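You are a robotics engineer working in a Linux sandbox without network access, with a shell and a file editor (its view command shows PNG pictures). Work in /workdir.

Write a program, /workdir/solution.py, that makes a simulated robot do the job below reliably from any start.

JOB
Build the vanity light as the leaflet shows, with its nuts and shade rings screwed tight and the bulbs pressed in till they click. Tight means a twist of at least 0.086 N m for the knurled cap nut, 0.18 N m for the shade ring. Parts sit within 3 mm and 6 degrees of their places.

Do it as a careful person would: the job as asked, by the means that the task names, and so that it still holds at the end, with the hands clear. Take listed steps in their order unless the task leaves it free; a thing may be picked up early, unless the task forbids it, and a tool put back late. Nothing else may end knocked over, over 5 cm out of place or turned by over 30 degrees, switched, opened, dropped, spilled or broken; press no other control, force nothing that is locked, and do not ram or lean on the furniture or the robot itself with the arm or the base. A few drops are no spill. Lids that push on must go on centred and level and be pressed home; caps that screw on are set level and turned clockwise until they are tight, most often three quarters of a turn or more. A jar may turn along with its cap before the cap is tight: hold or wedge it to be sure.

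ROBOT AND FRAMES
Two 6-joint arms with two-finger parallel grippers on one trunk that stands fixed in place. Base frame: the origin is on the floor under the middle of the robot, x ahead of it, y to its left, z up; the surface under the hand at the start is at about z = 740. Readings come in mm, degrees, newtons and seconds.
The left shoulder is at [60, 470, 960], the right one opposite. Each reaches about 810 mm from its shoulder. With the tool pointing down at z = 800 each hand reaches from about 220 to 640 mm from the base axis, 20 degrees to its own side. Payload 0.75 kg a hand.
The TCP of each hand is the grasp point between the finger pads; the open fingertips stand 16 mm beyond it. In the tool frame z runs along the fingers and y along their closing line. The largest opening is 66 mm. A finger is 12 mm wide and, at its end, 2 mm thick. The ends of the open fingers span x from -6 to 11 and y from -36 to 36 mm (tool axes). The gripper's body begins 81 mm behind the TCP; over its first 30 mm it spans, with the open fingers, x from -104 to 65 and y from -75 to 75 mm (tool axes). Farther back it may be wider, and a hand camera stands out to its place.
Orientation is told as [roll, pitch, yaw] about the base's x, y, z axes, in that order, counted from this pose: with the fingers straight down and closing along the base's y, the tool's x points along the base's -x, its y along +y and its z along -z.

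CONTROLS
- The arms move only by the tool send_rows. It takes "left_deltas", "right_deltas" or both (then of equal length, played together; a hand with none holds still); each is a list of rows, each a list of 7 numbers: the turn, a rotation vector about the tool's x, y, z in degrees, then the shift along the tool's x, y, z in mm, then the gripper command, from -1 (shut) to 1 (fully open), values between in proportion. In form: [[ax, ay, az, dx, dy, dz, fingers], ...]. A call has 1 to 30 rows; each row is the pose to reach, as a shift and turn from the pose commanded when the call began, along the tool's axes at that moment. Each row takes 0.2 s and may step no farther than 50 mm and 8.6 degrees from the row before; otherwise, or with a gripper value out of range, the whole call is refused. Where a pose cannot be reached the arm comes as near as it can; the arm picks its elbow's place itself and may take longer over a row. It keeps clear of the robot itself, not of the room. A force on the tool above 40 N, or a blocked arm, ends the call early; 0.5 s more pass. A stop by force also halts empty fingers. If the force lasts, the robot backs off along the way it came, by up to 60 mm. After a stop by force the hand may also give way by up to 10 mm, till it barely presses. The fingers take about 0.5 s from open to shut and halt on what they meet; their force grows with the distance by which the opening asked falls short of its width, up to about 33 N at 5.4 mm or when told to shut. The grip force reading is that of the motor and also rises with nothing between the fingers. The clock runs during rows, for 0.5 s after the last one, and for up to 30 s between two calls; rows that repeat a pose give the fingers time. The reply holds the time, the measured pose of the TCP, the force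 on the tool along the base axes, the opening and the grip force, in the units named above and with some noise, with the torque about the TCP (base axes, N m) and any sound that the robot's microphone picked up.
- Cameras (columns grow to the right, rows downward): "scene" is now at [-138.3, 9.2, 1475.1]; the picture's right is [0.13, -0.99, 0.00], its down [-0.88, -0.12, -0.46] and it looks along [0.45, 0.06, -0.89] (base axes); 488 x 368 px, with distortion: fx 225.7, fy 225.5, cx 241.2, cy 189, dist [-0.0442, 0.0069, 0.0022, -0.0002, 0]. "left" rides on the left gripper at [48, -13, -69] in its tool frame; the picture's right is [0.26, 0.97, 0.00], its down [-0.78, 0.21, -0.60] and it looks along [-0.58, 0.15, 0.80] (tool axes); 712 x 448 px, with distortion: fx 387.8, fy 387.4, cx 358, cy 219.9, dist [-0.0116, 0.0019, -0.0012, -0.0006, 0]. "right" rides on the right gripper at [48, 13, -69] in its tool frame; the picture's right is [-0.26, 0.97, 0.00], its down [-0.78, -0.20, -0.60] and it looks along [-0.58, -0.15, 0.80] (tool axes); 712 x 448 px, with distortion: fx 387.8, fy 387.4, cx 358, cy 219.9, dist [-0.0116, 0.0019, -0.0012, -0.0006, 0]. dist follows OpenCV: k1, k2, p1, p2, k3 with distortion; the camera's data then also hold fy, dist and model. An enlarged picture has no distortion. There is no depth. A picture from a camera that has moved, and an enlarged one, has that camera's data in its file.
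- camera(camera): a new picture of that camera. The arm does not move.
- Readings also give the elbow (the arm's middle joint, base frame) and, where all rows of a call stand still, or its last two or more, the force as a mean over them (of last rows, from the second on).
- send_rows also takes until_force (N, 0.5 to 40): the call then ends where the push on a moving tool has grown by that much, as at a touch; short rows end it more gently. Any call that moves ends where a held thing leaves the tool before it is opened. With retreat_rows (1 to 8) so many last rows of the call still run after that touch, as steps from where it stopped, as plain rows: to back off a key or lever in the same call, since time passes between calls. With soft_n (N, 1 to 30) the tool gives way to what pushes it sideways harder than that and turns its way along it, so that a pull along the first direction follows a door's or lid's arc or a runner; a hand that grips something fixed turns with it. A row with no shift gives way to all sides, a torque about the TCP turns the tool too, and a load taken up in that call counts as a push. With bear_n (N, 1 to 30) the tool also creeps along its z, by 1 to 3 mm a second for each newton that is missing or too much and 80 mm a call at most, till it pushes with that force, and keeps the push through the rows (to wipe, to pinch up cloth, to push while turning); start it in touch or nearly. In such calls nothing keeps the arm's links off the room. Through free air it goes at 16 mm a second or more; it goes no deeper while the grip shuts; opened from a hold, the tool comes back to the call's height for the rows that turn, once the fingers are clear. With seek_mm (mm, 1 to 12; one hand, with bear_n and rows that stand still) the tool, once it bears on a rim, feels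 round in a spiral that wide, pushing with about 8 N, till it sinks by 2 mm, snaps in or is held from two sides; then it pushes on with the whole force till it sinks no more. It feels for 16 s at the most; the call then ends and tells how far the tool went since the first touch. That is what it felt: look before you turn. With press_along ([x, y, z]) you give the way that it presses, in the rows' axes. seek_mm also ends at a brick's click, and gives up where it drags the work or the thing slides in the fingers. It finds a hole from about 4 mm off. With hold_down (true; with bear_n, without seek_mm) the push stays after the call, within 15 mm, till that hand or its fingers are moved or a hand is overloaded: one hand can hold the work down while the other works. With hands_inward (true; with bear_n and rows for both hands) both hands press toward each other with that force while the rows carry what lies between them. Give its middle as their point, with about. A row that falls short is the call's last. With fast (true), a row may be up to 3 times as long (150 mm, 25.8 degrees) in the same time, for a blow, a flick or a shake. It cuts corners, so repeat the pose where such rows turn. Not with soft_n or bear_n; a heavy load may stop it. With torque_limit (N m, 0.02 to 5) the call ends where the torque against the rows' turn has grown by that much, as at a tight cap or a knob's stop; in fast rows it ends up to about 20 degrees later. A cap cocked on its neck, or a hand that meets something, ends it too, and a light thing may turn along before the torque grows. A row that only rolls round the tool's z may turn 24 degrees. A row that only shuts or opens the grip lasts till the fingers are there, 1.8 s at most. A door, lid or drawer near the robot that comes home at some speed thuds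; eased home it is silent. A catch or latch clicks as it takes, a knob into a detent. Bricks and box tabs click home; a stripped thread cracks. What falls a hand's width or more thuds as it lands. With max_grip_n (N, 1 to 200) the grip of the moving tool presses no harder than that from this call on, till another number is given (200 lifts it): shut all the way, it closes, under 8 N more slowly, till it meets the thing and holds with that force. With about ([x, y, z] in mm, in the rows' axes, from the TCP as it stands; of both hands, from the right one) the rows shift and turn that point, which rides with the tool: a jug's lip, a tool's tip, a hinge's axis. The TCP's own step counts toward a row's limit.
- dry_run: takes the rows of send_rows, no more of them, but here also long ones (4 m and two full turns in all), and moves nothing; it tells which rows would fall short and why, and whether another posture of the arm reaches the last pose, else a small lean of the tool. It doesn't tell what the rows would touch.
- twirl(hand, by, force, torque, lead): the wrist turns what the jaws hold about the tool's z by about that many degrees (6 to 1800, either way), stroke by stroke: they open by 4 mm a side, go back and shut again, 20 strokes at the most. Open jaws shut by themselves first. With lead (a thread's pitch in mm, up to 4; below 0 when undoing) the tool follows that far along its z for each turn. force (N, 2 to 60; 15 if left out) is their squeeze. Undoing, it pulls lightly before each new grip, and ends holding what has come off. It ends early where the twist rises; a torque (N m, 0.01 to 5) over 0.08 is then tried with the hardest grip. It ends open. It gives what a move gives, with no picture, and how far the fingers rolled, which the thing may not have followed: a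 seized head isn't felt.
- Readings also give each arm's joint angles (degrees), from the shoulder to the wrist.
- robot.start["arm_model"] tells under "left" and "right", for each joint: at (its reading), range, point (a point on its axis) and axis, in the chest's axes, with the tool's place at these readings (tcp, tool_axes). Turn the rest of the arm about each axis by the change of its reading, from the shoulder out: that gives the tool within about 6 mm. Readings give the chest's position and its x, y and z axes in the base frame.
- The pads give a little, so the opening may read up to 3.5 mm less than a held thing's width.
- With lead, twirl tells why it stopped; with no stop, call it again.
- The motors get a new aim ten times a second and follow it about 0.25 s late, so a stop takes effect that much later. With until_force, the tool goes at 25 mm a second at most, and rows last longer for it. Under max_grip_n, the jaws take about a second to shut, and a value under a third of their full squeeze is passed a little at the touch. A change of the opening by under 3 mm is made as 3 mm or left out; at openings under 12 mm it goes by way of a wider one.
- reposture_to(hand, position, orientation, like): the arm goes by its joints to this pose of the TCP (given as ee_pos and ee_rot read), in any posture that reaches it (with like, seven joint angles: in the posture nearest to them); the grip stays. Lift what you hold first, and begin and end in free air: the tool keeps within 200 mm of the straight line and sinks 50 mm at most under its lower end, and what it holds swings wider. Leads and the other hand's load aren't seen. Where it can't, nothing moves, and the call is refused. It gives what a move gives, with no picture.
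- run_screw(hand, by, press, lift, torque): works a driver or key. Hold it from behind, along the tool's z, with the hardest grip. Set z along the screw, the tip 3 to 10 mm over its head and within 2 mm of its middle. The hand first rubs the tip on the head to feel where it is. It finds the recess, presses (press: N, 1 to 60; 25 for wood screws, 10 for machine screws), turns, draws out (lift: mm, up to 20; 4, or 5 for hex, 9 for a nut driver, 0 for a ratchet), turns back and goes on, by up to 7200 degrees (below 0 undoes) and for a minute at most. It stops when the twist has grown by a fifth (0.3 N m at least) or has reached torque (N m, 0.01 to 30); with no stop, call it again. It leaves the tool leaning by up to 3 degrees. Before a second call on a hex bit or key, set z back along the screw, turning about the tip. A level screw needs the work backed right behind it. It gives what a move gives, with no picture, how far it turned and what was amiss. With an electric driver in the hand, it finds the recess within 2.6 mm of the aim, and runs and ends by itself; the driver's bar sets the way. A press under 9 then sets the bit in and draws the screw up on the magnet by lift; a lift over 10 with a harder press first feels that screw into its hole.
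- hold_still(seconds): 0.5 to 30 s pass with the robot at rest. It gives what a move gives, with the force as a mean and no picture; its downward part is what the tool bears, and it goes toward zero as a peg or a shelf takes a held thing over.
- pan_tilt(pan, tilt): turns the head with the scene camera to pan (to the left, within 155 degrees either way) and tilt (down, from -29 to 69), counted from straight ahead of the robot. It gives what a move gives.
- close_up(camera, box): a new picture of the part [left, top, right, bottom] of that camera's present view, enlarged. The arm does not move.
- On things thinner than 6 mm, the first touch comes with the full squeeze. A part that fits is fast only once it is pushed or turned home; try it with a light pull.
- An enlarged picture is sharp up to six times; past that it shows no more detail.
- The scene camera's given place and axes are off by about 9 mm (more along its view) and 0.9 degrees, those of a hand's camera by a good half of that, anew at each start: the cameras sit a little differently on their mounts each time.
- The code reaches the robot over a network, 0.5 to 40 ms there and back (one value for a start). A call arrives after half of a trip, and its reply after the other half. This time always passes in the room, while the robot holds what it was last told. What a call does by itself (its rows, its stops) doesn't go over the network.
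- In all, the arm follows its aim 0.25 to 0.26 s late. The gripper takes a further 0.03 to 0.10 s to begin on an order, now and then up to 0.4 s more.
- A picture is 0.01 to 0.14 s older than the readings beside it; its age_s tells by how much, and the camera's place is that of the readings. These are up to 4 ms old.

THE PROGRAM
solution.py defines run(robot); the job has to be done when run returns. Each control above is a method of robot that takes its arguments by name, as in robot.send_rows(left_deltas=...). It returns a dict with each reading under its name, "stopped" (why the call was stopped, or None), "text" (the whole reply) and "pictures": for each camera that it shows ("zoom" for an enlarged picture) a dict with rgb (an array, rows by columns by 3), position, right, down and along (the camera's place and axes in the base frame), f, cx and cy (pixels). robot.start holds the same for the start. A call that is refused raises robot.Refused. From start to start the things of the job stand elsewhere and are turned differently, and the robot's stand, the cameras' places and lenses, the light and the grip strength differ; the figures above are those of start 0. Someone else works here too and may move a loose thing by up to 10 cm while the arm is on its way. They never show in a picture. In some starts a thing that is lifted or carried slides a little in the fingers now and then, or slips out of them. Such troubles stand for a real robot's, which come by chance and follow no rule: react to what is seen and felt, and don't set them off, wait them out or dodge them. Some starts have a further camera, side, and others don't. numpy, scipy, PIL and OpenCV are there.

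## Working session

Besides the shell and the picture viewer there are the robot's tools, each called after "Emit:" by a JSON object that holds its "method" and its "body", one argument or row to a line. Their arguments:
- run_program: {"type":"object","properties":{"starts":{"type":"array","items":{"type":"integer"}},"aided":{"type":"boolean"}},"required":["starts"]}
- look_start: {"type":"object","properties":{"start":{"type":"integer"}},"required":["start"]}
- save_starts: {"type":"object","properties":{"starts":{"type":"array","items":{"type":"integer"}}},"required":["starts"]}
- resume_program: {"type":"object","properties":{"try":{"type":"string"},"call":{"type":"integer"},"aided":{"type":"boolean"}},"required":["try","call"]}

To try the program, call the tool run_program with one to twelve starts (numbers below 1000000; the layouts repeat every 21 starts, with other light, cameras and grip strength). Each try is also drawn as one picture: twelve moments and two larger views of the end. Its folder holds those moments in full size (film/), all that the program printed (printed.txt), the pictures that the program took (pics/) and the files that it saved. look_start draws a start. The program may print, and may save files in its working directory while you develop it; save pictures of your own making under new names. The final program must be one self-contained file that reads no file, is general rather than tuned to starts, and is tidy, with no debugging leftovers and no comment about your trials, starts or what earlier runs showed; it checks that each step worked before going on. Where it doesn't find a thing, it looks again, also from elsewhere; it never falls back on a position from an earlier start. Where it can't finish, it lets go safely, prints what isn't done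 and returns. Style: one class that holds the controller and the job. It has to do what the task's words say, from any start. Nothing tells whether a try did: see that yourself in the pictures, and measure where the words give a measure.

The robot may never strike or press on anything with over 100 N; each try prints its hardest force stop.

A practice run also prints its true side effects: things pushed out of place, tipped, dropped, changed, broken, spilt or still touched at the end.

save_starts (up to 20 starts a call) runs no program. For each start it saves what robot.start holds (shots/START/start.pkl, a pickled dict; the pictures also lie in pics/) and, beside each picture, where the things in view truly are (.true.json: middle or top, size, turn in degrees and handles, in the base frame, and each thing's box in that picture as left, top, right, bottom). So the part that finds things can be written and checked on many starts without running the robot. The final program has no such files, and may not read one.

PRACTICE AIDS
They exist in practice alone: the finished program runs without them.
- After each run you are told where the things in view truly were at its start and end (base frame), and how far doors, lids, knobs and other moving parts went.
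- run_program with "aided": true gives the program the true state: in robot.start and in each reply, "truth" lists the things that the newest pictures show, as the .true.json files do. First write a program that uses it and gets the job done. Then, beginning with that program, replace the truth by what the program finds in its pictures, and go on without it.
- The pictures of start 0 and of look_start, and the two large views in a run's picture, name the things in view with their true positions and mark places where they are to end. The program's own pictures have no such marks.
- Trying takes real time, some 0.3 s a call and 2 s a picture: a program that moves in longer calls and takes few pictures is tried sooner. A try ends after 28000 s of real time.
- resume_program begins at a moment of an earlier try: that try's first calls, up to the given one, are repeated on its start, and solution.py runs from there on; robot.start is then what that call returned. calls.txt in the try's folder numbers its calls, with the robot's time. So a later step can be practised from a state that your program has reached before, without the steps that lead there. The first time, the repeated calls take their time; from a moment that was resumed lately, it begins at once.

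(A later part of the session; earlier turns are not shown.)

```bash
cd /workdir && cat src/things.py src/job.py
```

```text
# ---------------------------------------------------------------- the things (each from the middle of its foot)

def arc(radius, height, middle, first, count):
    return [(radius * math.cos(a), middle + height * math.sin(a)) for a in np.radians(np.linspace(first, 90, count))]


def tube(outer, inner, height):
    return lathe([(inner, 0), (outer, 0), (outer, height), (inner, height)], [0, 1, 2, 3], [1])


TABLE, MAT = 740.0, 749.0
SOCKETS, STUDS = (-140.0, 0.0, 140.0), (-70.0, 70.0)
SOCKET_TOP, STUD_TOP, BAR_TOP = 80.0, 49.5, 38.0
SOCKET = lathe([(0, 33.8), (16, 33.8), (16, 78), (14.2, 80), (11.8, 80), (10.4, 78.4), (10.4, 68.2), (0, 68.2)], [1, 2, 5, 6], [1])
STUD = lathe([(0, 33.8), (2.4, 33.8), (2.4, 48.5), (0, 48.5)], [2], [1])
WOOD, PLATE = block(447.3, 98.5, 0, 15.5), block(398, 46.4, 15.5, 33.8)
FIXTURE = ([(WOOD, pose()), (PLATE, pose())] + [(SOCKET, pose([0, y, 0])) for y in SOCKETS]
           + [(STUD, pose([0, y, 0])) for y in STUDS])
GLOBE = 51.6
SHAPES = {
    "bar": block(410, 56, 0, 22, holes=[(y, 17.0) for y in SOCKETS] + [(y, 3.6) for y in STUDS]),
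    "nut": lathe([(0, 0), (8.85, 0)] + arc(8.85, 6.5, 13.5, 0, 8), [1, 2], range(1, 9)),
    "cup": lathe([(16.5, 0), (23, 0), (26.9, 6), (26.9, 17.5), (16.5, 17.5)], [0, 2, 3, 4], [2]),
    "gasket": lathe([(16.7, 0), (25.1, 0), (25.1, 4), (16.7, 4)], [1, 2, 3], [1]),
    "shade": lathe([(17, 0), (30, 0), (42, 6), (51.7, 14), (58.8, 24), (61.4, 33.8), (58.5, 33.8), (55.8, 24), (48.2, 15),
                    (39, 8), (29, 4.4), (17, 4.4)], [0, 5, 11], [2, 3, 4]),
    "ring": tube(22.7, 17.6, 19.6),
    "bulb": lathe([(0, 0), (8.5, 0), (10, 1.5), (10, 12), (13.5, 12), (13.7, 23.7)] + arc(22.5, 22.5, GLOBE, -46.5, 15),
                  [1, 4, 6], [2, 4, 5], [(GLOBE, 22.5)]),
}
BALL = lathe(arc(22.5, 22.5, GLOBE, -90, 13), [], [], [(GLOBE, 22.5)])
STAND = tube(17.5, 11.5, 14)
PEG = lathe([(0, 0), (24.7, 0), (24.7, 8), (15.5, 8), (15.5, 12), (0, 12)], [], [])


def skin(shape, step):
    """Points on a shape's surface, or for a box on its top and bottom."""
    if shape.kind == "block":
        low, high = shape.lines.min((0, 1)), shape.lines.max((0, 1))
        return np.concatenate([box_points((low[0], high[0]), (low[1], high[1]), (z, z), step) for z in (low[2], high[2])])
    profile = np.concatenate([np.linspace(p, p + d, math.ceil(np.linalg.norm(d) / step), endpoint=False)
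                              for p, d in zip(shape.P, shape.D)])
    return np.concatenate([circle(r, step)[0] * r + UP * z for r, z in profile])


def across(height, pitches, pad=(3.0, FINGERTIP), cost=0.0):
    """Grips across a round part. The point pad (x, z) of the fingers comes to lie at that height of its axis;
    a pitch above zero leans the tool so that its camera is on top."""
    return [Record(T=pose(UP * height, spins(1, math.radians(pitch)) @ DOWN) @ pose([-pad[0], 0, -pad[1]]), cost=cost)
            for pitch in pitches]


def by_tips(pitches):
    """Grips across a flat ring, with the lowest corner of the fingertips just below its foot."""
    shifts = np.clip(0.15 * np.array(pitches), -3, 3)
    return [across(-1.5 + (5 - abs(shift)) * math.sin(math.radians(abs(pitch))), [pitch], (4.2 - shift, FINGERTIP))[0]
            for pitch, shift in zip(pitches, shifts)]


def by_wall(radius, height, lean, cost):
    """Grips on the wall of a dish, from outside, with the camera to either side."""
    return [Record(T=pose([radius, 0, height], spins(1, math.radians(lean)) @ spins(2, side * math.pi / 2) @ DOWN)
                   @ pose([-4, 0, -FINGERTIP]), cost=cost) for side in (1, -1)]


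PITCHES = (0, 10, -10, 20, -20, 28, -28, 35, -35, 42, -42, 48, -48)
FLAT = (80, -80, 90, -90, 100, -100, 110, -110, 120, -120, 130, -130)
STEEP = (53, -53, 58, -58, 62, -62, 66, -66, 70, -70)
# In the leaflet's order. posts: where along the fixture the parts go. entry, caught, rest, seat: the heights of a
# part's foot where it meets its post, below which it is safely on it, where it is let go, and where it ends.
# top: the height at which it is pushed home. opening, gaps: the fingers' gap on the way to a part, and its range on it.
KINDS = {
    "bar": Record(posts=(0.0,), entry=59.5, caught=45.0, rest=16.0, seat=16.0, top=BAR_TOP, opening=66, gaps=(50, 60),
                  grips=[Record(T=pose(UP * 22, spins(2, math.pi / 2) @ DOWN), cost=0.0)]),
    "nut": Record(posts=STUDS, entry=STUD_TOP, caught=47.0, rest=43.0, seat=BAR_TOP, top=None, opening=32, gaps=(12, 21.5),
                  grips=across(5, PITCHES) + across(10, PITCHES, cost=1.5) + across(7, STEEP + FLAT, (3, 13), 1.0)),
    "cup": Record(posts=SOCKETS, entry=SOCKET_TOP, caught=67.0, rest=BAR_TOP, seat=BAR_TOP, top=55.5, opening=66, gaps=(44, 57),
                  grips=across(9, PITCHES) + across(9, STEEP, cost=1.0)),
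    "gasket": Record(posts=SOCKETS, entry=SOCKET_TOP + 3, caught=86.0, rest=80.5, seat=55.5, top=59.5, opening=63, gaps=(15, 49.35),
                     grips=by_tips(PITCHES)),
    "shade": Record(posts=SOCKETS, entry=SOCKET_TOP, caught=68.0, rest=59.5, seat=59.5, top=64.0, opening=20, gaps=(1, 8),
                    grips=by_wall(57.3, 23.7, 18, 0.0) + by_wall(55.2, 21.0, 30, 2.0) + by_wall(55.2, 22.0, 42, 6.0)),
    "ring": Record(posts=SOCKETS, entry=SOCKET_TOP, caught=75.5, rest=71.0, seat=64.0, top=None, opening=59, gaps=(38, 49),
                   grips=across(8, PITCHES) + across(12, PITCHES[5:] + STEEP, cost=1.5)),
    "bulb": Record(posts=SOCKETS, entry=SOCKET_TOP, caught=76.0, rest=71.0, seat=68.2, top=None, opening=58, gaps=(38, 48.5),
                   grips=across(GLOBE, (0, -10, -20, -30, -37, -44, -51, -58, -65, -77, -90, -102, -114), (3, 8))
                   + across(GLOBE, (30, 40, 50, 60), (3, 8), 6.0)),
}
# grip: the usual and the greatest height of the fingertips above the foot. turns: about how many degrees it takes
# to the seat, with a grip of squeeze N. stop: the growth of the torque that ends a stroke there. tight: the reading
# that proves the part tight, with the wrist's friction and a margin (N m), which is neared by step degrees.
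THREADS = {"nut": Record(grip=(5.0, 11.0), opening=28, width=16.9, turns=2240, squeeze=15, stop=0.08, tight=0.18, step=5.0),
           "ring": Record(grip=(6.0, 15.0), opening=55, width=44.1, turns=1100, squeeze=10, stop=0.14, tight=0.3, step=2.5)}
# The ranges of lightness and yellowness that colour_of() gives for each kind.
COLOURS = {"bar": ((-0.6, 0.6), (0.1, 0.7)), "nut": ((-0.75, -0.05), (0, 0.85)), "cup": ((-0.7, 0.45), (0, 0.78)),
           "gasket": ((-1.4, -0.25), (-0.1, 0.65)), "shade": ((0, 0.8), (-0.1, 0.35)), "ring": ((-0.8, 0.3), (0.7, 1.9)),
           "bulb": ((-0.25, 0.7), (0, 0.5))}
# The mat and what is fixed on it, from the fixture's place at the start. The leaflet stands behind the mat.
MAT_SIDES, LEAFLET_SIDES, TABLE_SIDES = ((-160, 180), (-475, 475)), ((252, 420), (-222, 222)), ((-205, 330), (-700, 700))
BESIDE_MAT = ((-110, 130), (525, 590))
ON_MAT = [(STAND, pose([x, 440, 0])) for x in (-75, 10, 95)] + [(PEG, pose([130, y, 0])) for y in (45, 125, 205)]
MAP_CORNER, MAP_SIZE, CELL = np.array([100, -800]), (420, 950), 2.0
SHADES_ON = [Record(kind="shade", T=pose([0, y, KINDS["shade"].seat]), slot=True) for y in SOCKETS]
STAND_OFF, RELAY_COST = 60.0, 8.0
TILES = ((0, 0, 364, 229), (348, 0, 712, 229), (174, 200, 538, 429))


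def cells(X):
    """The cells of the height map that points lie over."""
    return tuple(np.clip(((X[..., k] - MAP_CORNER[k]) / CELL).astype(int), 0, MAP_SIZE[k] - 1) for k in (0, 1))


def overlap(heights, poses, points):
    """For each pose, how deep the lowest of the points that it carries lies in a height map."""
    X = points @ np.swapaxes(poses[..., :3, :3], -1, -2) + poses[..., None, :3, 3]
    return (heights[cells(X)] - X[..., 2]).max(-1)


def inside(X, sides, margin=0.0):
    (x0, x1), (y0, y1) = sides
    return (X[..., 0] > x0 - margin) & (X[..., 0] < x1 + margin) & (X[..., 1] > y0 - margin) & (X[..., 1] < y1 + margin)


def lying(kind, place, heading):
    """The pose of a nut, or of a bulb, that lies on its side over a place with its top toward heading."""
    shape, over = SHAPES[kind], BALL if kind == "bulb" else SHAPES[kind]
    R = spins(2, heading) @ spins(1, math.radians(77 if kind == "bulb" else 90))
    low = (shape.P[:, 1] * R[2, 2] - shape.P[:, 0] * abs(R[2, 0])).min()
    return pose(place - R @ over.middle * [1, 1, 0] - UP * low, R)


def lean_of(T):
    """How far a tool's pose leans from pointing straight down, in degrees."""
    return degrees_between(T[:3, 2], -UP)


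def tipped(kind, grip):
    """A part's pose over its resting one when it is let go. It may tip a little, so that the hand leans less."""
    tilt = math.radians(np.clip(lean_of(grip.T) - 35, 0, 25))
    return pose(UP * SHAPES[kind].size * math.sin(tilt), turn(unit(np.cross(grip.T[:3, 2], -UP)) * tilt))


def colour_of(view, shape, T, screens):
    """A solid's lightness against what is round it, its yellowness, and the lightness of what is round it
    against the bright parts of the picture, all as logarithms."""
    eye = view.T[:3, 3]
    X = carry(T, skin(shape, shape.size / 5))
    X = X + 0.8 * unit(eye - X)
    around = carry(T, shape.middle) + circle(shape.size, 3)[0] @ view.T[:3, :3].T * (1.15 * shape.size + 4)
    colours = []
    for points, solids in ((X, [(shape, T)] + screens), (around, view.screens)):
        uv = project(view, points)
        keep = (uv > 0).all(1) & (uv < view.size - 1).all(1)
        for solid, P in solids:
            keep[keep] = ~hides(solid, carry(inverse(P), points[keep]), carry(inverse(P), eye))
        colours.append(np.median(sample(view.image, uv[keep]) if keep.any() else view.image[::8, ::8].reshape(-1, 3), 0))
    own, ground = colours
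    return np.array([own[1] - ground[1], own[0] - own[2], ground[1] - np.percentile(view.image[::8, ::8, 1], 85)])


class Hitch(Exception):
    """A step went wrong and has to be tried again."""


class VanityLight:
    """Builds the vanity light. Poses are in the base frame, as the calibrated arms know it."""

    def __init__(self, robot):
        self.robot = robot
        self.arms = [self.new_arm("left", 1), self.new_arm("right", -1)]
        self.clicks = 0
        self.take_readings(robot.start)
        self.fixture = self.mat = None
        self.doubt = np.diag(np.r_[ARM_SPREAD, ARM_SPREAD, np.zeros(6)] ** 2)
        self.doubt[36:, 36:] = np.kron(np.ones((2, 2)), np.diag([100, 100, 0.3]) ** 2)
        self.parts, self.phantoms, self.last_seen = [], [], {}
        self.survey_lines = itertools.cycle([(235, 1100), (290, 1060), (250, 1020)])
        self.slots = [Record(kind=kind, y=y, part=None, done=False, clicks=0) for kind in KINDS for y in KINDS[kind].posts]

    # ------------------------------------------------------------ where the arms are

    def new_arm(self, name, side):
        start = self.robot.start
        shoulder = np.array(start["arm_model"][name]["point"][1]) + np.round(start["chest position"])
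        arm = Record(name=name, side=side, shoulder=shoulder, error=np.zeros(18), mount=camera_mount(side),
                     lead=np.zeros((2, 6)), way=np.ones(6, int), aim=None, sure=False, opening=OPENING,
                     held=None, parked=False)
        view = view_of(start["pictures"][name])
        arm.lens = Record(f=view.f, c=view.c, dist=view.dist, size=view.size)
        return arm

    @staticmethod
    def told_pose(arm, reply):
        R = Rotation.from_euler("xyz", reply[arm.name + "_ee_rot"], degrees=True).as_matrix()
        return pose(reply[arm.name + "_ee_pos"], R @ DOWN)

    def take_readings(self, reply):
        self.reply = reply
        self.clicks += bool(re.search("heard:.*(snap|click)", reply["text"]))
        for arm in self.arms:
            arm.q = backward(shifted(self.told_pose(arm, reply), -arm.shoulder))[0]
            arm.gap = reply[arm.name + "_finger_gap"]
            if reply["stopped"] or arm.aim is None:
                arm.aim, arm.sure = arm.q, False

    @staticmethod
    def tool(arm, q=None):
        """The pose of the fingers at the joint readings q (one set or many), or at the present ones."""
        e = arm.error
        return pose(arm.shoulder + e[6:9], turn(e[9:12])) @ forward((arm.q if q is None else q) + e[:6]) @ moved(pose(), e[12:])

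    @staticmethod
    def joints(arm, T):
        """The inverse of tool(), with the wrist's distance from the shoulder."""
        e = arm.error
        q, distance = backward(inverse(pose(arm.shoulder + e[6:9], turn(e[9:12]))) @ T @ inverse(moved(pose(), e[12:])))
        return q - e[:6], distance

    def sighting_model(self, view):
        """How the fixture, as a view shows it, moves with the unknowns (both arms' errors, the fixture's and
        the mat's place), and the scatter that they do not explain."""
        arm, p = view.arm, view.tool[:3, 3]
        first, out = 18 * (arm.side < 0), lever(self.fixture[:3, 3] - p)
        J = np.zeros((6, 42))
        J[:, first:first + 18] = out @ np.hstack([jacobian(view.q + arm.error[:6]), lever(p - arm.shoulder),
                                                  np.kron(np.eye(2), view.tool[:3, :3])])
        J[[0, 1, 5], [36, 37, 38]] = -1
        return J, out @ spread_of([0.35, 0.35, 0.7], 0.15) @ out.T

    def unsettle_fixture(self, shift, degrees):
        """The fixture stands loose; after a touch its place is less sure."""
        self.doubt[36:39, 36:39] += np.diag([shift, shift, math.radians(degrees)]) ** 2

    def calibrate(self, view, fit):
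        """An iterated Kalman step: corrects the arm's errors and the fixture's place by a fit of the fixture."""
        seen, total, blur = inverse(view.tool) @ fit.T, np.zeros(42), 2 * np.linalg.inv(fit.information + 1e-6 * np.eye(6))
        self.doubt[:36, :36] += np.diag(np.kron([view.arm.side > 0, view.arm.side < 0], 0.03 * ARM_SPREAD) ** 2)
        J, scatter = self.sighting_model(view)
        miss = difference(self.fixture, fit.T)
        surprise = miss @ np.linalg.solve(J @ self.doubt @ J.T + scatter + blur, miss)
        if surprise > 25:
            self.unsettle_fixture(max(5.0, np.linalg.norm(miss[:2])), max(1.0, abs(math.degrees(miss[5]))))
        told = difference(fit.T @ inverse(self.fixture) @ view.tool, view.tool) * D6  #dbg
        for _ in range(3):
            J, scatter = self.sighting_model(view)
            gain = self.doubt @ J.T @ np.linalg.inv(J @ self.doubt @ J.T + scatter + blur)
            step = gain @ (difference(self.fixture, view.tool @ seen) + J @ total) - total
            total += step
            for k, arm in enumerate(self.arms):
                arm.error = arm.error + step[18 * k:18 * k + 18]
            self.fixture = moved(self.fixture, np.r_[step[36:38], 0, 0, 0, step[38]])
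            self.placed(view)
        was, self.mat = self.mat, moved(self.mat, np.r_[total[39:41], 0, 0, 0, total[41]])
        for part in self.parts:
            part.T = part.T if part.slot else self.mat @ inverse(was) @ part.T
        self.doubt -= gain @ J @ self.doubt
        self.doubt = (self.doubt + self.doubt.T) / 2
        self.note('    calib %.2f n%d chi %.0f' % (fit.score, fit.count, surprise), told, 'fixture', total[36:39] * [1, 1, 57.3])  #dbg

    # ------------------------------------------------------------ moving

    def lead(self, arm, q):
        """How far the joints' commands must lead them, going the way that they last went."""
        return (friction(q) + arm.lead)[arm.way, range(6)]

    def jump(self, arm, T):
        """Goes to T by the joints. From then on the commanded pose is known, which rows count from."""
        q = self.joints(arm, T)[0]
        arm.way = (q > arm.q).astype(int)
        arm.aim, arm.sure = q + self.lead(arm, q), True
        aim = shifted(forward(arm.aim), arm.shoulder)
        angles = Rotation.from_matrix(aim[:3, :3] @ DOWN).as_euler("xyz", degrees=True)
        self.take_readings(self.robot.reposture_to(hand=arm.name, position=aim[:3, 3].tolist(), orientation=angles.tolist()))
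        if not self.reply["stopped"]:
            self.take_readings(self.robot.hold_still(seconds=0.5))
        self.feel_loads()

    def rows_for(self, arm, path):
        """Rows that carry the soft joints along a path of (joint readings, opening) in spite of their friction."""
        back, last, rows = inverse(forward(arm.aim)), arm.q, []
        arm.asked = np.zeros(6, bool)
        for q, opening in path:
            if q is not None:
                go = abs(q - last) > np.where((q > last) == arm.way, 0.3, 1) * LEAST_STEP
                arm.way = np.where(go, q > last, arm.way)
                arm.aim = np.where(go, q + self.lead(arm, q), arm.aim)
                arm.asked |= go
                last = np.where(go, q, last)
            T, arm.opening = back @ forward(arm.aim), arm.opening if opening is None else opening
            rows.append(np.r_[np.degrees(rotvec(T)), T[:3, 3], 2 * arm.opening / OPENING - 1])
        return rows

    def follow(self, *moves, free=True, **options):
        """Plays paths, given as pairs of arm and path, together. A move through free air must run to its end,
        and teaches the joints' friction."""
        length = max(len(path) for _, path in moves)
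        for first in range(0, length, 30):
            rows = {arm.name + "_deltas": np.array(self.rows_for(arm, (path + [(None, None)] * length)[first:min(first + 30, length)]))
                    for arm, path in moves}
            pace = {"fast": True} if any(map(too_long, rows.values())) else {}
            self.take_readings(self.robot.send_rows(**{k: v.tolist() for k, v in rows.items()}, **pace, **options))
            self.feel_loads()
            if self.reply["stopped"]:
                if free:
                    raise Hitch("a move was stopped: " + self.reply["stopped"])
                return
        for arm, _ in moves:
            if free and arm.sure and self.joints(arm, self.tool(arm))[1] < 550:
                surprise = np.clip(arm.aim - arm.q - self.lead(arm, arm.q), -0.006, 0.006)
                arm.lead[arm.way, range(6)] += 0.15 * surprise * arm.asked

    def holds_load(self, arm):
        return arm.gap > KINDS[arm.held.part.kind].gaps[0] and self.reply[arm.name + "_grasp_force"] > 4

    def feel_loads(self):
        for arm in self.arms:
            if arm.held and not self.holds_load(arm):
                part = arm.held.part
                self.take_readings(self.robot.hold_still(seconds=1.0))
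                if self.holds_load(arm):
                    raise Hitch(f"the {part.kind} slid in the fingers")
                part.T, arm.held = self.pose_of(part), None
                self.forget(part)
                raise Hitch(f"the {part.kind} slipped out of the fingers")

    def paced(self, arm, joints, pace=1.0, ease=True):
        """A path of evenly paced rows along a chain of joint readings, easing out at its end."""
        T = self.tool(arm, joints)
        turns = Rotation.from_matrix(np.swapaxes(T[:-1, :3, :3], 1, 2) @ T[1:, :3, :3]).magnitude()
        times = np.max([np.linalg.norm(np.diff(T[:, :3, 3], axis=0), axis=1) / 60, turns / 0.33,
                        abs(np.diff(joints, axis=0)).max(1) / 0.4], 0) / pace
        times = np.r_[0, np.cumsum(times + 1e-6)]
        end = times[-1] - ease * min(0.2, 0.3 * times[-1])
        at = np.r_[np.linspace(0, end, math.ceil(end) + 1)[1:], [times[-1]] * ease]
        return [(q, None) for q in np.transpose([np.interp(at, times, angles) for angles in joints.T])]

    def straight(self, arm, *poses, pace=1.0, ease=True):
        """A path in straight lines through poses. A first row takes up the joints' slack, so that the tool
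        sets out the right way."""
        poses = [self.tool(arm)] + list(poses)
        chain = [moved(a, difference(b, a) * t) for a, b in zip(poses, poses[1:]) for t in (0.25, 0.5, 0.75, 1)]
        joints = self.joints(arm, np.array(poses[:1] + chain))[0]
        slack = np.clip(joints[1] - arm.q, -1.1 * LEAST_STEP, 1.1 * LEAST_STEP)
        turns_back = (slack[1] > 0) != arm.way[1]
        return [(arm.q + slack, None)] * int(turns_back) + self.paced(arm, joints, pace, ease)

    def go(self, arm, *poses, pace=1.0, **options):
        self.follow((arm, self.straight(arm, *poses, pace=pace)), **options)

    def grip(self, arm, opening, **options):
        self.follow((arm, [(None, opening)]), **options)

    def relax(self, arm, opening, **options):
        """Commands each joint to the middle of its friction, where it neither creeps nor pushes, and sets the grip."""
        aim = arm.q + (friction(arm.q) + arm.lead).mean(0)
        T = inverse(forward(arm.aim)) @ forward(aim)
        rows = [[*np.degrees(rotvec(T)), *T[:3, 3], 2 * gap / OPENING - 1] for gap in (arm.opening, opening)]
        arm.aim, arm.opening = aim, opening
        self.take_readings(self.robot.send_rows(**{arm.name + "_deltas": np.array(rows).tolist()}, **options))

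    def raised(self, arm, T, height):
        """The joints for T raised by that much, and drawn in if it would be out of reach."""
        wrist = T[:3, 3] - HAND * T[:3, 2] + UP * height - arm.shoulder
        shift = UP * height - unit(wrist) * max(np.linalg.norm(wrist) - 585, 0) * (height > 0)
        return np.clip(self.joints(arm, shifted(T, shift))[0], *LIMITS) if height else self.joints(arm, T)[0]

    def fly(self, arm, T, opening=None):
        """Goes to T in an arc that keeps the hand and its load clear of everything."""
        for other in self.arms:
            if other is not arm and not other.parked:
                other.parked = arm.parked = True
                self.fly(other, self.parking(other))
                other.parked = True
        arm.parked = False
        points = np.r_[BODY, finger_points(max(arm.gap, opening or 0))]
        if arm.held:
            points = np.r_[points, carry(arm.held.T, skin(SHAPES[arm.held.part.kind], 14))]
        ground, heights = np.maximum(self.relief(self.standing()).wide, MAT + 15), (0, 30, 60, 100, 160)
        ups, downs = ([self.raised(arm, P, height) for height in heights] for P in (self.tool(arm), T))
        ways = self.tool(arm, np.linspace(np.array(ups)[:, None], np.array(downs)[None], 18))
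        want = np.maximum(overlap(ground, ways, points) + 25, 0)
        cost = want.max(0) + want.mean(0) + 0.04 * np.add.outer(heights, heights)
        up, down = np.unravel_index(np.argmin(cost), cost.shape)
        stops = [arm.q, ups[up], downs[down], downs[0]]
        legs = self.paced(arm, np.concatenate([np.linspace(a, b, 6) for a, b in zip(stops, stops[1:])]))
        path = [(q, opening) for q, _ in legs]
        if not arm.sure:
            self.follow((arm, path[:-1] or [(None, opening)]))
            self.jump(arm, T)
        else:
            self.follow((arm, path))

    @staticmethod
    def parking(arm):
        return pose(arm.shoulder + [290, 0, 20], DOWN)

    def settle(self, arm, goal, point, within, tries=3):
        """Brings a point of the tool's frame to where it lies at the pose goal, most exactly in the level.
        The wrist does the fine part. Returns how far off the point still is in the level."""
        for attempt in range(tries + 1):
            T = self.tool(arm)
            miss = difference(goal @ pose(point), T @ pose(point))
            off = np.linalg.norm(miss[:2])
            self.note('    settle', miss * D6)  #dbg
            miss[2] *= not -2.5 < miss[2] < 4.5
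            if off < within * (1 + 0.15 * attempt) and not miss[2] or attempt == tries:
                return off
            J = lever(T[:3, :3] @ point) @ jacobian(arm.q + arm.error[:6])
            weight = 1 / np.array([0.1, 0.1, 1.3, 0.012, 0.012, 0.012])
            for joints in ([3, 4], [0, 4], [3, 4, 5], [0, 3, 4, 5], [0, 1, 3, 4, 5], [0, 2, 3, 4, 5], [0, 1, 2, 3, 4, 5]):
                step = np.zeros(6)
                step[joints] = np.linalg.lstsq(weight[:, None] * J[:, joints], weight * miss, rcond=None)[0]
                if np.linalg.norm(weight * (miss - J @ step)) < 1.8:
                    break
            self.follow((arm, [(arm.q + step, None)]))
```

```bash
cd /workdir && cat src/look.py src/survey.py
```

```text
    # ------------------------------------------------------------ looking

    def snap(self, arm, box=None):
        """A picture from the hand, or an enlarged part of it."""
        if box is None:
            view = view_of(self.robot.camera(camera=arm.name)["pictures"][arm.name])
        else:
            view = view_of(self.robot.close_up(camera=arm.name, box=[float(v) for v in box])["pictures"]["zoom"])
        view.arm, view.q, view.gap, view.enlarged = arm, arm.q, arm.gap, box is not None
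        return self.placed(view)

    def placed(self, view):
        """Gives a view its camera's pose and what blocks it, by the present calibration."""
        view.tool = self.tool(view.arm, view.q)
        view.T = view.tool @ view.arm.mount
        view.screens = [(solid, view.tool) for solid in finger_screens(view.gap)]
        return view

    def find_mount(self, arm, views):
        """Finds how the camera sits on the hand from where the fingers show."""
        rgb = np.median([view.rgb for view in views], 0).astype(np.uint8)
        still = [Record(**{**vars(view), "T": pose(), "screens": []}) for view in views]
        blend = Record(**{**vars(still[0]), "image": smoothed(rgb)})
        solids = [(solid, inverse(camera_mount(arm.side))) for solid in fingers(views[0].gap)]
        starts = [(score, pose(np.r_[shift * (100 + depth) / blend.f, depth])) for depth in range(-16, 17, 4)
                  for score, shift in scored_shifts(blend, edges_of(blend, [(s, shifted(T, UP * depth)) for s, T in solids]), 90, 2)]
        fits = [fit_body([blend], solids, T, spread_of(6, 0.6), reaches=(14, 8, 4, 2), prior=pose())
                for _, T in sorted(starts, key=lambda start: -start[0])[:8]]
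        fit = fit_body(still, solids, max(fits, key=lambda f: f.score).T, spread_of(5, 0.5), reaches=(4, 2, 2), prior=pose())
        arm.mount = camera_mount(arm.side) @ inverse(fit.T)
        return fit.score

    def pose_of(self, part):
        """Where a part is: on the fixture, in a hand or by itself."""
        arm = next((arm for arm in self.arms if arm.held and arm.held.part is part), None)
        return self.tool(arm) @ arm.held.T if arm else self.fixture @ part.T if part.slot else part.T

    def landmarks(self):
        """The solids that show the fixture's place, in its frame; how far each can be trusted, since some parts
        sit with play; and the parts that only hide them."""
        marks, trust, screens = list(FIXTURE), [1.0] * len(FIXTURE), []
        for part in self.parts:
            if part.slot and part.slot.done and part.kind not in ("bar", "cup"):
                marks.append((SHAPES[part.kind], part.T))
                trust.append(1.0 if part.kind in THREADS else 0.12)
            else:
                screens.append((SHAPES[part.kind], self.pose_of(part)))
        return marks, np.array(trust), screens

    def fit_fixture(self, view, guesses, spread, radius):
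        """The best fit of the fixture within radius pixels of any guessed pose, or None if it is out of sight."""
        marks, trust, screens = self.landmarks()
        starts = []
        for T in guesses:
            edges = edges_of(view, [(shape, T @ P) for shape, P in marks], screens + view.screens, 7)
            if len(edges.X) >= 25:
                middle, share = edges.X.mean(0), min(1, len(edges.X) / 200) ** 0.3
                starts += [(score * share, shifted(T, on_level(view, project(view, middle) + shift, middle[2]) - middle), T)
                           for score, shift in (scored_shifts(view, edges, radius, 2) if radius > 16 else [(1, 0)])]
        fits = [fit_body([view], marks, start, spread, screens, (12, 8, 4, 2), T, trust)
                for _, start, T in sorted(starts, key=lambda start: -start[0])[:4]]
        return max(fits, key=lambda fit: fit.score * min(1, fit.count / 200) ** 0.3, default=None)

    def sight_fixture(self, view, least=25, score=0.38):
        """Fits the fixture near where it is expected, and learns from that. Tells whether it was there,
        or None if too little of it is in sight."""
        J, scatter = self.sighting_model(view)
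        spread = 3 * (J @ self.doubt @ J.T + scatter)
        edges = edges_of(view, [(shape, self.fixture @ T) for shape, T in FIXTURE], view.screens, 10)
        rows = normal_rows(view, edges, self.fixture[:3, 3])
        radius = min(2 * math.sqrt(((rows @ spread) * rows).sum(1).max(initial=0)), 70)
        yaws = (0, -0.05, 0.05) if spread[5, 5] > 0.04 ** 2 else (0,)
        fit = self.fit_fixture(view, [moved(self.fixture, [0, 0, 0, 0, 0, yaw]) for yaw in yaws], spread, radius)
        if fit is None or fit.count < least:
            self.note('    fixture hidden')  #dbg
            return None
        if fit.score < score:
            self.note('    fixture not seen %.2f n%d' % (fit.score, fit.count))  #dbg
            return False
        self.calibrate(view, fit)
        return True

    def fit_part(self, view, kind, guesses, spread, slack, screens=(), tries=3, squash=1.0):
        """The best fit of a part to a view, from the likeliest of the guessed poses and their shifts by up to slack mm.
        squash scales the part along its y."""
        shape, starts, screens, form = SHAPES[kind], [], list(screens), np.diag([1, squash, 1, 1])
        for T in guesses:
            middle = carry(T, shape.middle)
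            edges, scale = edges_of(view, [(shape, T @ form)], screens + view.screens), carry(inverse(view.T), middle)[2] / view.f[0]
            for score, shift in scored_shifts(view, edges, slack / scale, 2) if len(edges.X) > 10 else []:
                starts.append((score * len(edges.X) ** 0.15, pose(middle + view.T[:3, :2] @ shift * scale, T), pose(middle, T)))
        fits = [fit_body([view], [(shape, pose(-shape.middle) @ form)], start, spread, screens, (8, 5, 3, 2), prior)
                for _, start, prior in sorted(starts, key=lambda start: -start[0])[:tries]]
        fit = max(fits, key=lambda fit: fit.score * fit.count ** 0.15, default=Record(T=guesses[0] @ pose(shape.middle), score=0.0, count=0))
        fit.T = fit.T @ pose(-shape.middle)
        return self.judged(fit, view, kind, screens)

    @staticmethod
    def judged(fit, view, kind, screens):
        """Gives a fit its worth, which also counts its colour and how much of the part shows."""
        shape = SHAPES[kind]
        fit.kind, fit.view, fit.place = kind, view, carry(fit.T, shape.middle)
        step = 5 * max(np.linalg.norm(fit.place - view.T[:3, 3]) - 0.5 * min(shape.size, 100), 40) / view.f[0]
        fit.share = fit.count / len(outline(shape, carry(inverse(fit.T), view.T[:3, 3]), step)[0])
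        colour, (low, high) = colour_of(view, shape, fit.T, screens + view.screens), np.transpose([*COLOURS[kind], (-0.9, 9)])
        odd = np.linalg.norm(colour - np.clip(colour, low, high))
        near = np.linalg.norm(fit.place - view.T[:3, 3]) < 220
        shown = min(1, fit.share / (0.45 if kind == "bar" else 0.65) * (1 + 0.3 * near))
        fit.worth = fit.score * shown ** 0.6 / (1 + (odd / (0.9 if near else 0.3)) ** 2)
        return fit

    def sight_load(self, view):
        """Measures how the part lies in the fingers. If that is not nearly as it was thought, the way has to be planned anew."""
        held = view.arm.held
        kind, was = held.part.kind, held.T
        axes = np.kron(np.eye(2), view.tool[:3, :3])
        spread = axes @ spread_of([2.5, 1.0 + 3 * (kind == "shade"), 2.5], [2.5 + 2.5 * (kind == "shade"), 5, 2.5]) @ axes.T
        rolls, squash = np.arange(-2, 3) * 0.12 if kind == "shade" else (0,), min((view.gap + 1) / 50.2, 1) if kind == "gasket" else 1
        fits = []
        for swings, slack in ((2, 6), (7, 14)):
            guesses = [view.tool @ pose([3, 0, 12], turn([a, 0.15 * b, 0])) @ pose([-3, 0, -12]) @ was
                       for a in rolls for b in range(-swings, swings + 1)]
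            fits.append(self.fit_part(view, kind, guesses, spread, slack, tries=5, squash=squash))
            if fits[-1].score > 0.55:
                break
        fit = max(fits, key=lambda fit: fit.score)
        self.note('    load %.2f n%d' % (fit.score, fit.count), difference(inverse(view.tool) @ fit.T, held.T) * D6, 'at', (inverse(view.tool) @ fit.T)[:3, 3], 'gap', view.gap)  #dbg
        if fit.score > 0.35:
            held.T = inverse(view.tool) @ fit.T
        if fit.score <= 0.35 or degrees_between(was[:3, 2], held.T[:3, 2]) > 10:
            held.misses += 1
            raise Hitch(f"the {kind} lies otherwise in the fingers")

    def sight_post(self, view, slot):
        """The best fit of a slot's part to its post, and its height there. A gasket may hang on the socket's edge."""
        spec = KINDS[slot.kind]
        guesses = [pose([0, slot.y, z]) for z in np.arange(spec.seat, spec.entry + 1, 5)]
        if slot.kind == "gasket":
            guesses += [pose([0, slot.y, 72], turn(0.47 * R[:, 0])) for R in spins(2, np.arange(8) * math.pi / 4)]
        fit = self.fit_part(view, slot.kind, [self.fixture @ T for T in guesses], spread_of([1, 1, 4], [3, 3, 1]), 2,
                            self.in_the_way(self.standing(slot.part)))
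        fit.height = fit.T[2, 3] - MAT
        self.note('    seat %.2f %.2f n%d' % (fit.worth, fit.score, fit.count), (inverse(self.fixture) @ fit.T)[:3, 3] - [0, slot.y, 0], 'tilt %.1f' % degrees_between(fit.T[:3, 2], UP), 'want', spec.seat)  #dbg
        return fit

    # ------------------------------------------------------------ finding the things

    def find_fixture(self, views):
        """Finds the fixture with no knowledge of its place, and calibrates the arms that see it."""
        guesses = [pose([x, y, MAT], spins(2, yaw)) for x in (430, 510) for y in range(-100, 501, 75) for yaw in (-0.06, 0, 0.06)]
        fits = [(self.fit_fixture(view, guesses, spread_of(25, 4), 45), view) for view in views]
        fits = sorted(((fit, view) for fit, view in fits if fit), key=lambda pair: -pair[0].score * min(1, pair[0].count / 300) ** 0.5)
        if not fits or fits[0][0].score < 0.5 or fits[0][0].count < 150:
            raise Hitch("the fixture was not found")
        fit, view = fits[0]
        self.fixture = self.mat = pose([*fit.T[:2, 3], MAT], spins(2, rotvec(fit.T)[2]))
        self.calibrate(view, fit)
        for _, view in fits[1:]:
            self.sight_fixture(self.placed(view), least=100)

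    def past_mat(self, place):
        """How far a place lies beyond the mat's nearest edge (below zero on the mat), and the way out there."""
        x, y, _ = carry(inverse(self.mat), place)
        (x0, x1), (y0, y1) = MAT_SIDES
        beyond = [x - x1, y - y1, x0 - x, y0 - y]
        return max(beyond), self.mat[:3, :3] @ spins(2, np.argmax(beyond) * math.pi / 2)[:, 0]

    def rests(self, kind, place, slack):
        """The ways in which a part may rest with its middle (a bulb's globe) within slack of a place."""
        beyond, out = self.past_mat(place)
        foot, shape = np.r_[place[:2], MAT if beyond < 0 else TABLE], SHAPES[kind]
        if kind == "bar":
            return [pose(foot, self.mat[:3, :3] @ spins(2, yaw)) for yaw in np.radians([0, -5, 5, -10, 10])]
        if kind == "bulb":
            return [lying(kind, foot, heading) for heading in np.arange(24) * math.pi / 12]
        if kind == "gasket" and any(s is PEG and np.linalg.norm(carry(self.mat, T[:3, 3]) - foot) < 12 + slack for s, T in ON_MAT):
            return [pose(foot + UP * 8)]
        poses, radius = [pose(foot)], shape.P[1, 0]
        if kind == "nut":
            return poses + [lying(kind, foot, heading) for heading in np.arange(8) * math.pi / 4]
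        if -6 - slack < beyond < radius + 6 + slack:
            tilt = math.atan2(MAT - TABLE, radius + np.clip(beyond, 0.2 * radius, 0.8 * radius))
            R = turn(np.cross(UP, out) * tilt)
            poses.append(pose([*(place - R @ shape.middle)[:2], TABLE + radius * math.sin(tilt)], R))
        return poses

    def in_the_way(self, parts):
        """The solids of the fixture, of the stands and of these parts."""
        return ([(shape, self.fixture @ T) for shape, T in FIXTURE] + [(shape, self.mat @ T) for shape, T in ON_MAT if shape is STAND]
                + [(SHAPES[part.kind], self.pose_of(part)) for part in parts])

    def open_ground(self, view, screens):
        """A copy of a view whose edge maps hold only what shows on the open table, and a mask of that."""
        maps = view_maps(view)
        uv = np.stack(np.meshgrid(*(np.arange(0, n, 4.0) for n in view.size)), -1)
        X = on_level(view, uv, MAT + 4).reshape(-1, 3)
        own = carry(inverse(self.mat), X)
        free = inside(own, TABLE_SIDES) & ~inside(own, LEAFLET_SIDES) & (carry(inverse(view.T), X)[:, 2] > 0)
        for shape, T in screens + view.screens:
            free[free] = ~hides(shape, carry(inverse(T), X[free]), carry(inverse(T), view.T[:3, 3]))
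        free = cv2.erode(cv2.resize(free.reshape(uv.shape[:2]).astype(np.uint8), maps.shape[:0:-1]), np.ones((3, 3), np.uint8)) > 0
        return Record(**{**vars(view), "maps": np.where(free, maps, np.float32(0.25)), "free": free})

    def glimpses(self, view, kind):
        """Where a view of the open ground may show a part of this kind: pairs of score and place."""
        shape, found, r = BALL if kind == "bulb" else SHAPES[kind], [], 44
        busy = cv2.boxFilter((view.maps.max(0) > 0.6).astype(np.float32), -1, (r + 8, r + 8), normalize=False)
        for v in range(r, view.size[1], 2 * r - 6):
            for u in range(r, view.size[0], 2 * r - 6):
                place = on_level(view, [u, v], MAT + 10)
                if busy[v // 2, u // 2] < 12 or not inside(carry(inverse(self.mat), place), TABLE_SIDES, 60):
                    continue
                poses = self.rests(kind, place, 1.4 * r * np.linalg.norm(place - view.T[:3, 3]) / view.f[0])
                for T in poses[:1] if kind in ("nut", "bulb") else poses:
                    middle = carry(T, shape.middle)
                    edges = edges_of(view, [(shape, T)])
                    if len(edges.X) > (120 if kind == "bar" else 12):
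                        found += [(score, on_level(view, project(view, middle) + shift, middle[2]))
                                  for score, shift in scored_shifts(view, edges, r, 2) if score > 0.45]
        return found

    def sightings(self, grounds, kind, screens):
        """The likeliest parts of a kind in views of the open ground, each judged by all views that show it."""
        glimpses = sorted(((score, place, view) for view in grounds for score, place in self.glimpses(view, kind)), key=lambda g: -g[0])
        tried, fits = [], []
        for _, place, view in glimpses:
            if len(tried) < 26 and sum(np.linalg.norm((place - other)[:2]) < 16 for other in tried) < 2:
                tried.append(place)
                fits.append(self.fit_part(view, kind, self.rests(kind, place, 10), self.spread_at_rest(kind, place), 8, screens))
        best = []
        for fit in sorted(fits, key=lambda fit: -fit.worth):
            if fit.worth > 0.45 and all(np.linalg.norm(fit.place - other.place) > 16 for other in best):
                best.append(fit)
        for fit in best:
            spread, alike = self.spread_at_rest(kind, fit.place), [fit]
            for view in grounds:
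                if view is not fit.view and len(edges_of(view, [(SHAPES[kind], fit.T)], screens + view.screens).X) > 0.3 * fit.count:
                    alike.append(self.fit_part(view, kind, [fit.T], spread, 15, screens, tries=2))
            mean = np.average([other.score for other in alike], weights=[other.share ** 2 + 1e-6 for other in alike])
            vars(fit).update(vars(max(alike, key=lambda other: other.worth)))
            fit.worth *= (mean / fit.score) ** (1.5 if kind == "bar" else 0.5)
        return best

    def missing(self, kind):
        return len(KINDS[kind].posts) - sum(part.kind == kind for part in self.parts)

    def take_stock(self, views, least):
        """Finds missing parts in views of the table, the larger ones first, if their worth is at least that."""
        for kinds in (("bar", "shade"), ("cup", "gasket", "ring"), ("bulb",), ("nut",)):
            screens, kinds = self.in_the_way(self.standing()), [kind for kind in kinds if self.missing(kind)]
            grounds = [self.open_ground(view, screens) for view in views if kinds and view.enlarged == (kinds == ["nut"])]
            fits = [fit for kind in kinds for fit in self.sightings(grounds, kind, screens) if inside(carry(inverse(self.mat), fit.place), TABLE_SIDES)]
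            for fit in fits:
                fit.worth *= 0.8 ** sum(kind == fit.kind and np.linalg.norm(place - fit.place) < 20 for kind, place in self.phantoms)
            for fit in sorted(fits, key=lambda fit: -fit.worth):
                apart = all(np.linalg.norm((carry(part.T, SHAPES[part.kind].middle) - fit.place)[:2])
                            > 0.6 * (min(SHAPES[part.kind].size, 40) + min(SHAPES[fit.kind].size, 40)) for part in self.parts if not part.slot)
                if apart and fit.worth > (0.5 if self.missing(fit.kind) else 0.62): self.note('  stock', fit.kind, fit.place.round(), '%.2f %.2f' % (fit.worth, fit.score), 'tilt %.0f' % degrees_between(fit.T[:3, 2], UP), '' if self.missing(fit.kind) else 'SPARE')  #dbg
                if self.missing(fit.kind) and fit.worth > least and apart:
                    self.parts.append(Record(kind=fit.kind, T=fit.T, slot=None, failed=[]))

    def forget(self, part):
        """Strikes off a part that is not where it was thought to be."""
        self.last_seen[part.kind] = self.pose_of(part)[:3, 3]
        self.parts = [other for other in self.parts if other is not part]
        if part.slot:
            part.slot.part, part.slot.done = None, False

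    def viewpoint(self, arm, place, twist=0.0):
        """A pose from which the hand's camera has a place and what is round it in view."""
        out = (place - arm.shoulder) * [1, 1, 0]
        position = arm.shoulder + unit(out) * np.clip(np.linalg.norm(out) - 100, 220, 490) + UP * 40
        return pose(position, spins(2, math.atan2(out[1], out[0]) + twist) @ DOWN)

    def nearest_arm(self, place):
        return min(self.arms, key=lambda arm: np.linalg.norm(place - arm.shoulder))

    def survey(self):
        """Both hands sweep the table with their cameras, to find the cameras' mounts, the fixture and the parts."""
        views, (x, z) = [], next(self.survey_lines)
        for ys in ((700, -340), (450, -200), (200, -80)):
            stops = [(arm, pose([x, y, z], spins(2, math.radians(-15 * arm.side)) @ DOWN)) for arm, y in zip(self.arms, ys)]
            if all(arm.sure for arm in self.arms):
                self.follow(*[(arm, self.straight(arm, T)) for arm, T in stops])
            for arm, T in stops:
                if not arm.sure:
                    self.jump(arm, T)
            views += [self.snap(arm, box) for arm in self.arms for box in (None,) + TILES]
        whole = [view for view in views if not view.enlarged]
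        for arm in self.arms:
            score = self.find_mount(arm, [view for view in whole if view.arm is arm])
            self.note('mount %.2f' % score)  #dbg
            if score < 0.45:
                raise Hitch("the fingers were not found in the hand's pictures")
        self.find_fixture([self.placed(view) for view in whole])
        for arm in self.arms:
            if not arm.error.any():
                self.look_at_fixture(arm)
        self.take_stock([self.placed(view) for view in views], 0.55)

    def look_at_fixture(self, arm):
        """Looks for the fixture from above, where it is expected and then all round, from one viewpoint after another."""
        points = [self.viewpoint(arm, carry(self.fixture, [0, y, 0]), twist) for y in (-140, 0, 140) for twist in (0, -0.6, 0.6)]
        for T in sorted(points, key=lambda T: self.blur(arm, T, self.fixture[:3, 3]))[:4]:
            self.fly(arm, T, None if arm.held else OPENING)
            view = self.snap(arm)
            if self.sight_fixture(view, least=80, score=0.5):
                return
            guesses = [moved(self.fixture, [x, y, 0, 0, 0, yaw]) for x in (-70, 0, 70) for y in (-70, 0, 70) for yaw in np.arange(-3, 4) * 0.07]
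            fit = self.fit_fixture(view, guesses, spread_of([25, 25, 5], [2, 2, 4]), 60)
            if fit and fit.score > 0.5 and fit.count > 120:
                return self.calibrate(view, fit)
        raise Hitch("the fixture was not found")

    def search(self, kind, near=None):
        """Looks for a missing part from one viewpoint after another, first near where it was last seen."""
        views, count = [], self.missing(kind)
        places = carry(self.mat, box_points((-110, 170), (-600, 600), (0, 0), 280))
        stops = [(place, 0) for place in sorted(places, key=lambda place: np.linalg.norm(place - (self.mat[:3, 3] if near is None else near)))]
        for place, twist in ([] if near is None else [(near, 0), (near, 0.7), (near, -0.7)]) + stops:
            arm = self.nearest_arm(place)
            self.note('SEARCH', kind, place, twist)  #dbg
            self.fly(arm, self.viewpoint(arm, place, twist), OPENING)
            fresh = [self.snap(arm, box) for box in (None,) + TILES * (kind == "nut")]
            self.sight_fixture(fresh[0], least=100)
            views += fresh
            self.take_stock([self.placed(view) for view in fresh], 0.66)
            for slot in self.slots:
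                if slot.kind == kind and not slot.part and self.missing(kind) == count and self.is_due(kind):
                    if max(self.sight_post(view, slot).worth for view in fresh) > 0.66:
                        self.parts.append(Record(kind=kind, T=None, slot=None, failed=[]))
                        self.mount(self.parts[-1], slot)
            if self.missing(kind) < count:
                return
        self.take_stock(views, 0.52)
        if self.missing(kind) == count:
            raise Hitch(f"a {kind} was not found")

    def is_due(self, kind):
        return kind == next(slot.kind for slot in self.slots if not slot.done)

    def spread_at_rest(self, kind, place, shift=10.0):
        """How far a resting part's pose may be from a guess."""
        edge = -15 < self.past_mat(place)[0] < 40 and kind != "bar"
        tilt = 7 if edge or kind == "bulb" else 1.5
        return spread_of([shift, shift, 4 if edge else 2.5], [tilt, tilt, 4 if kind == "bar" else 15])
```

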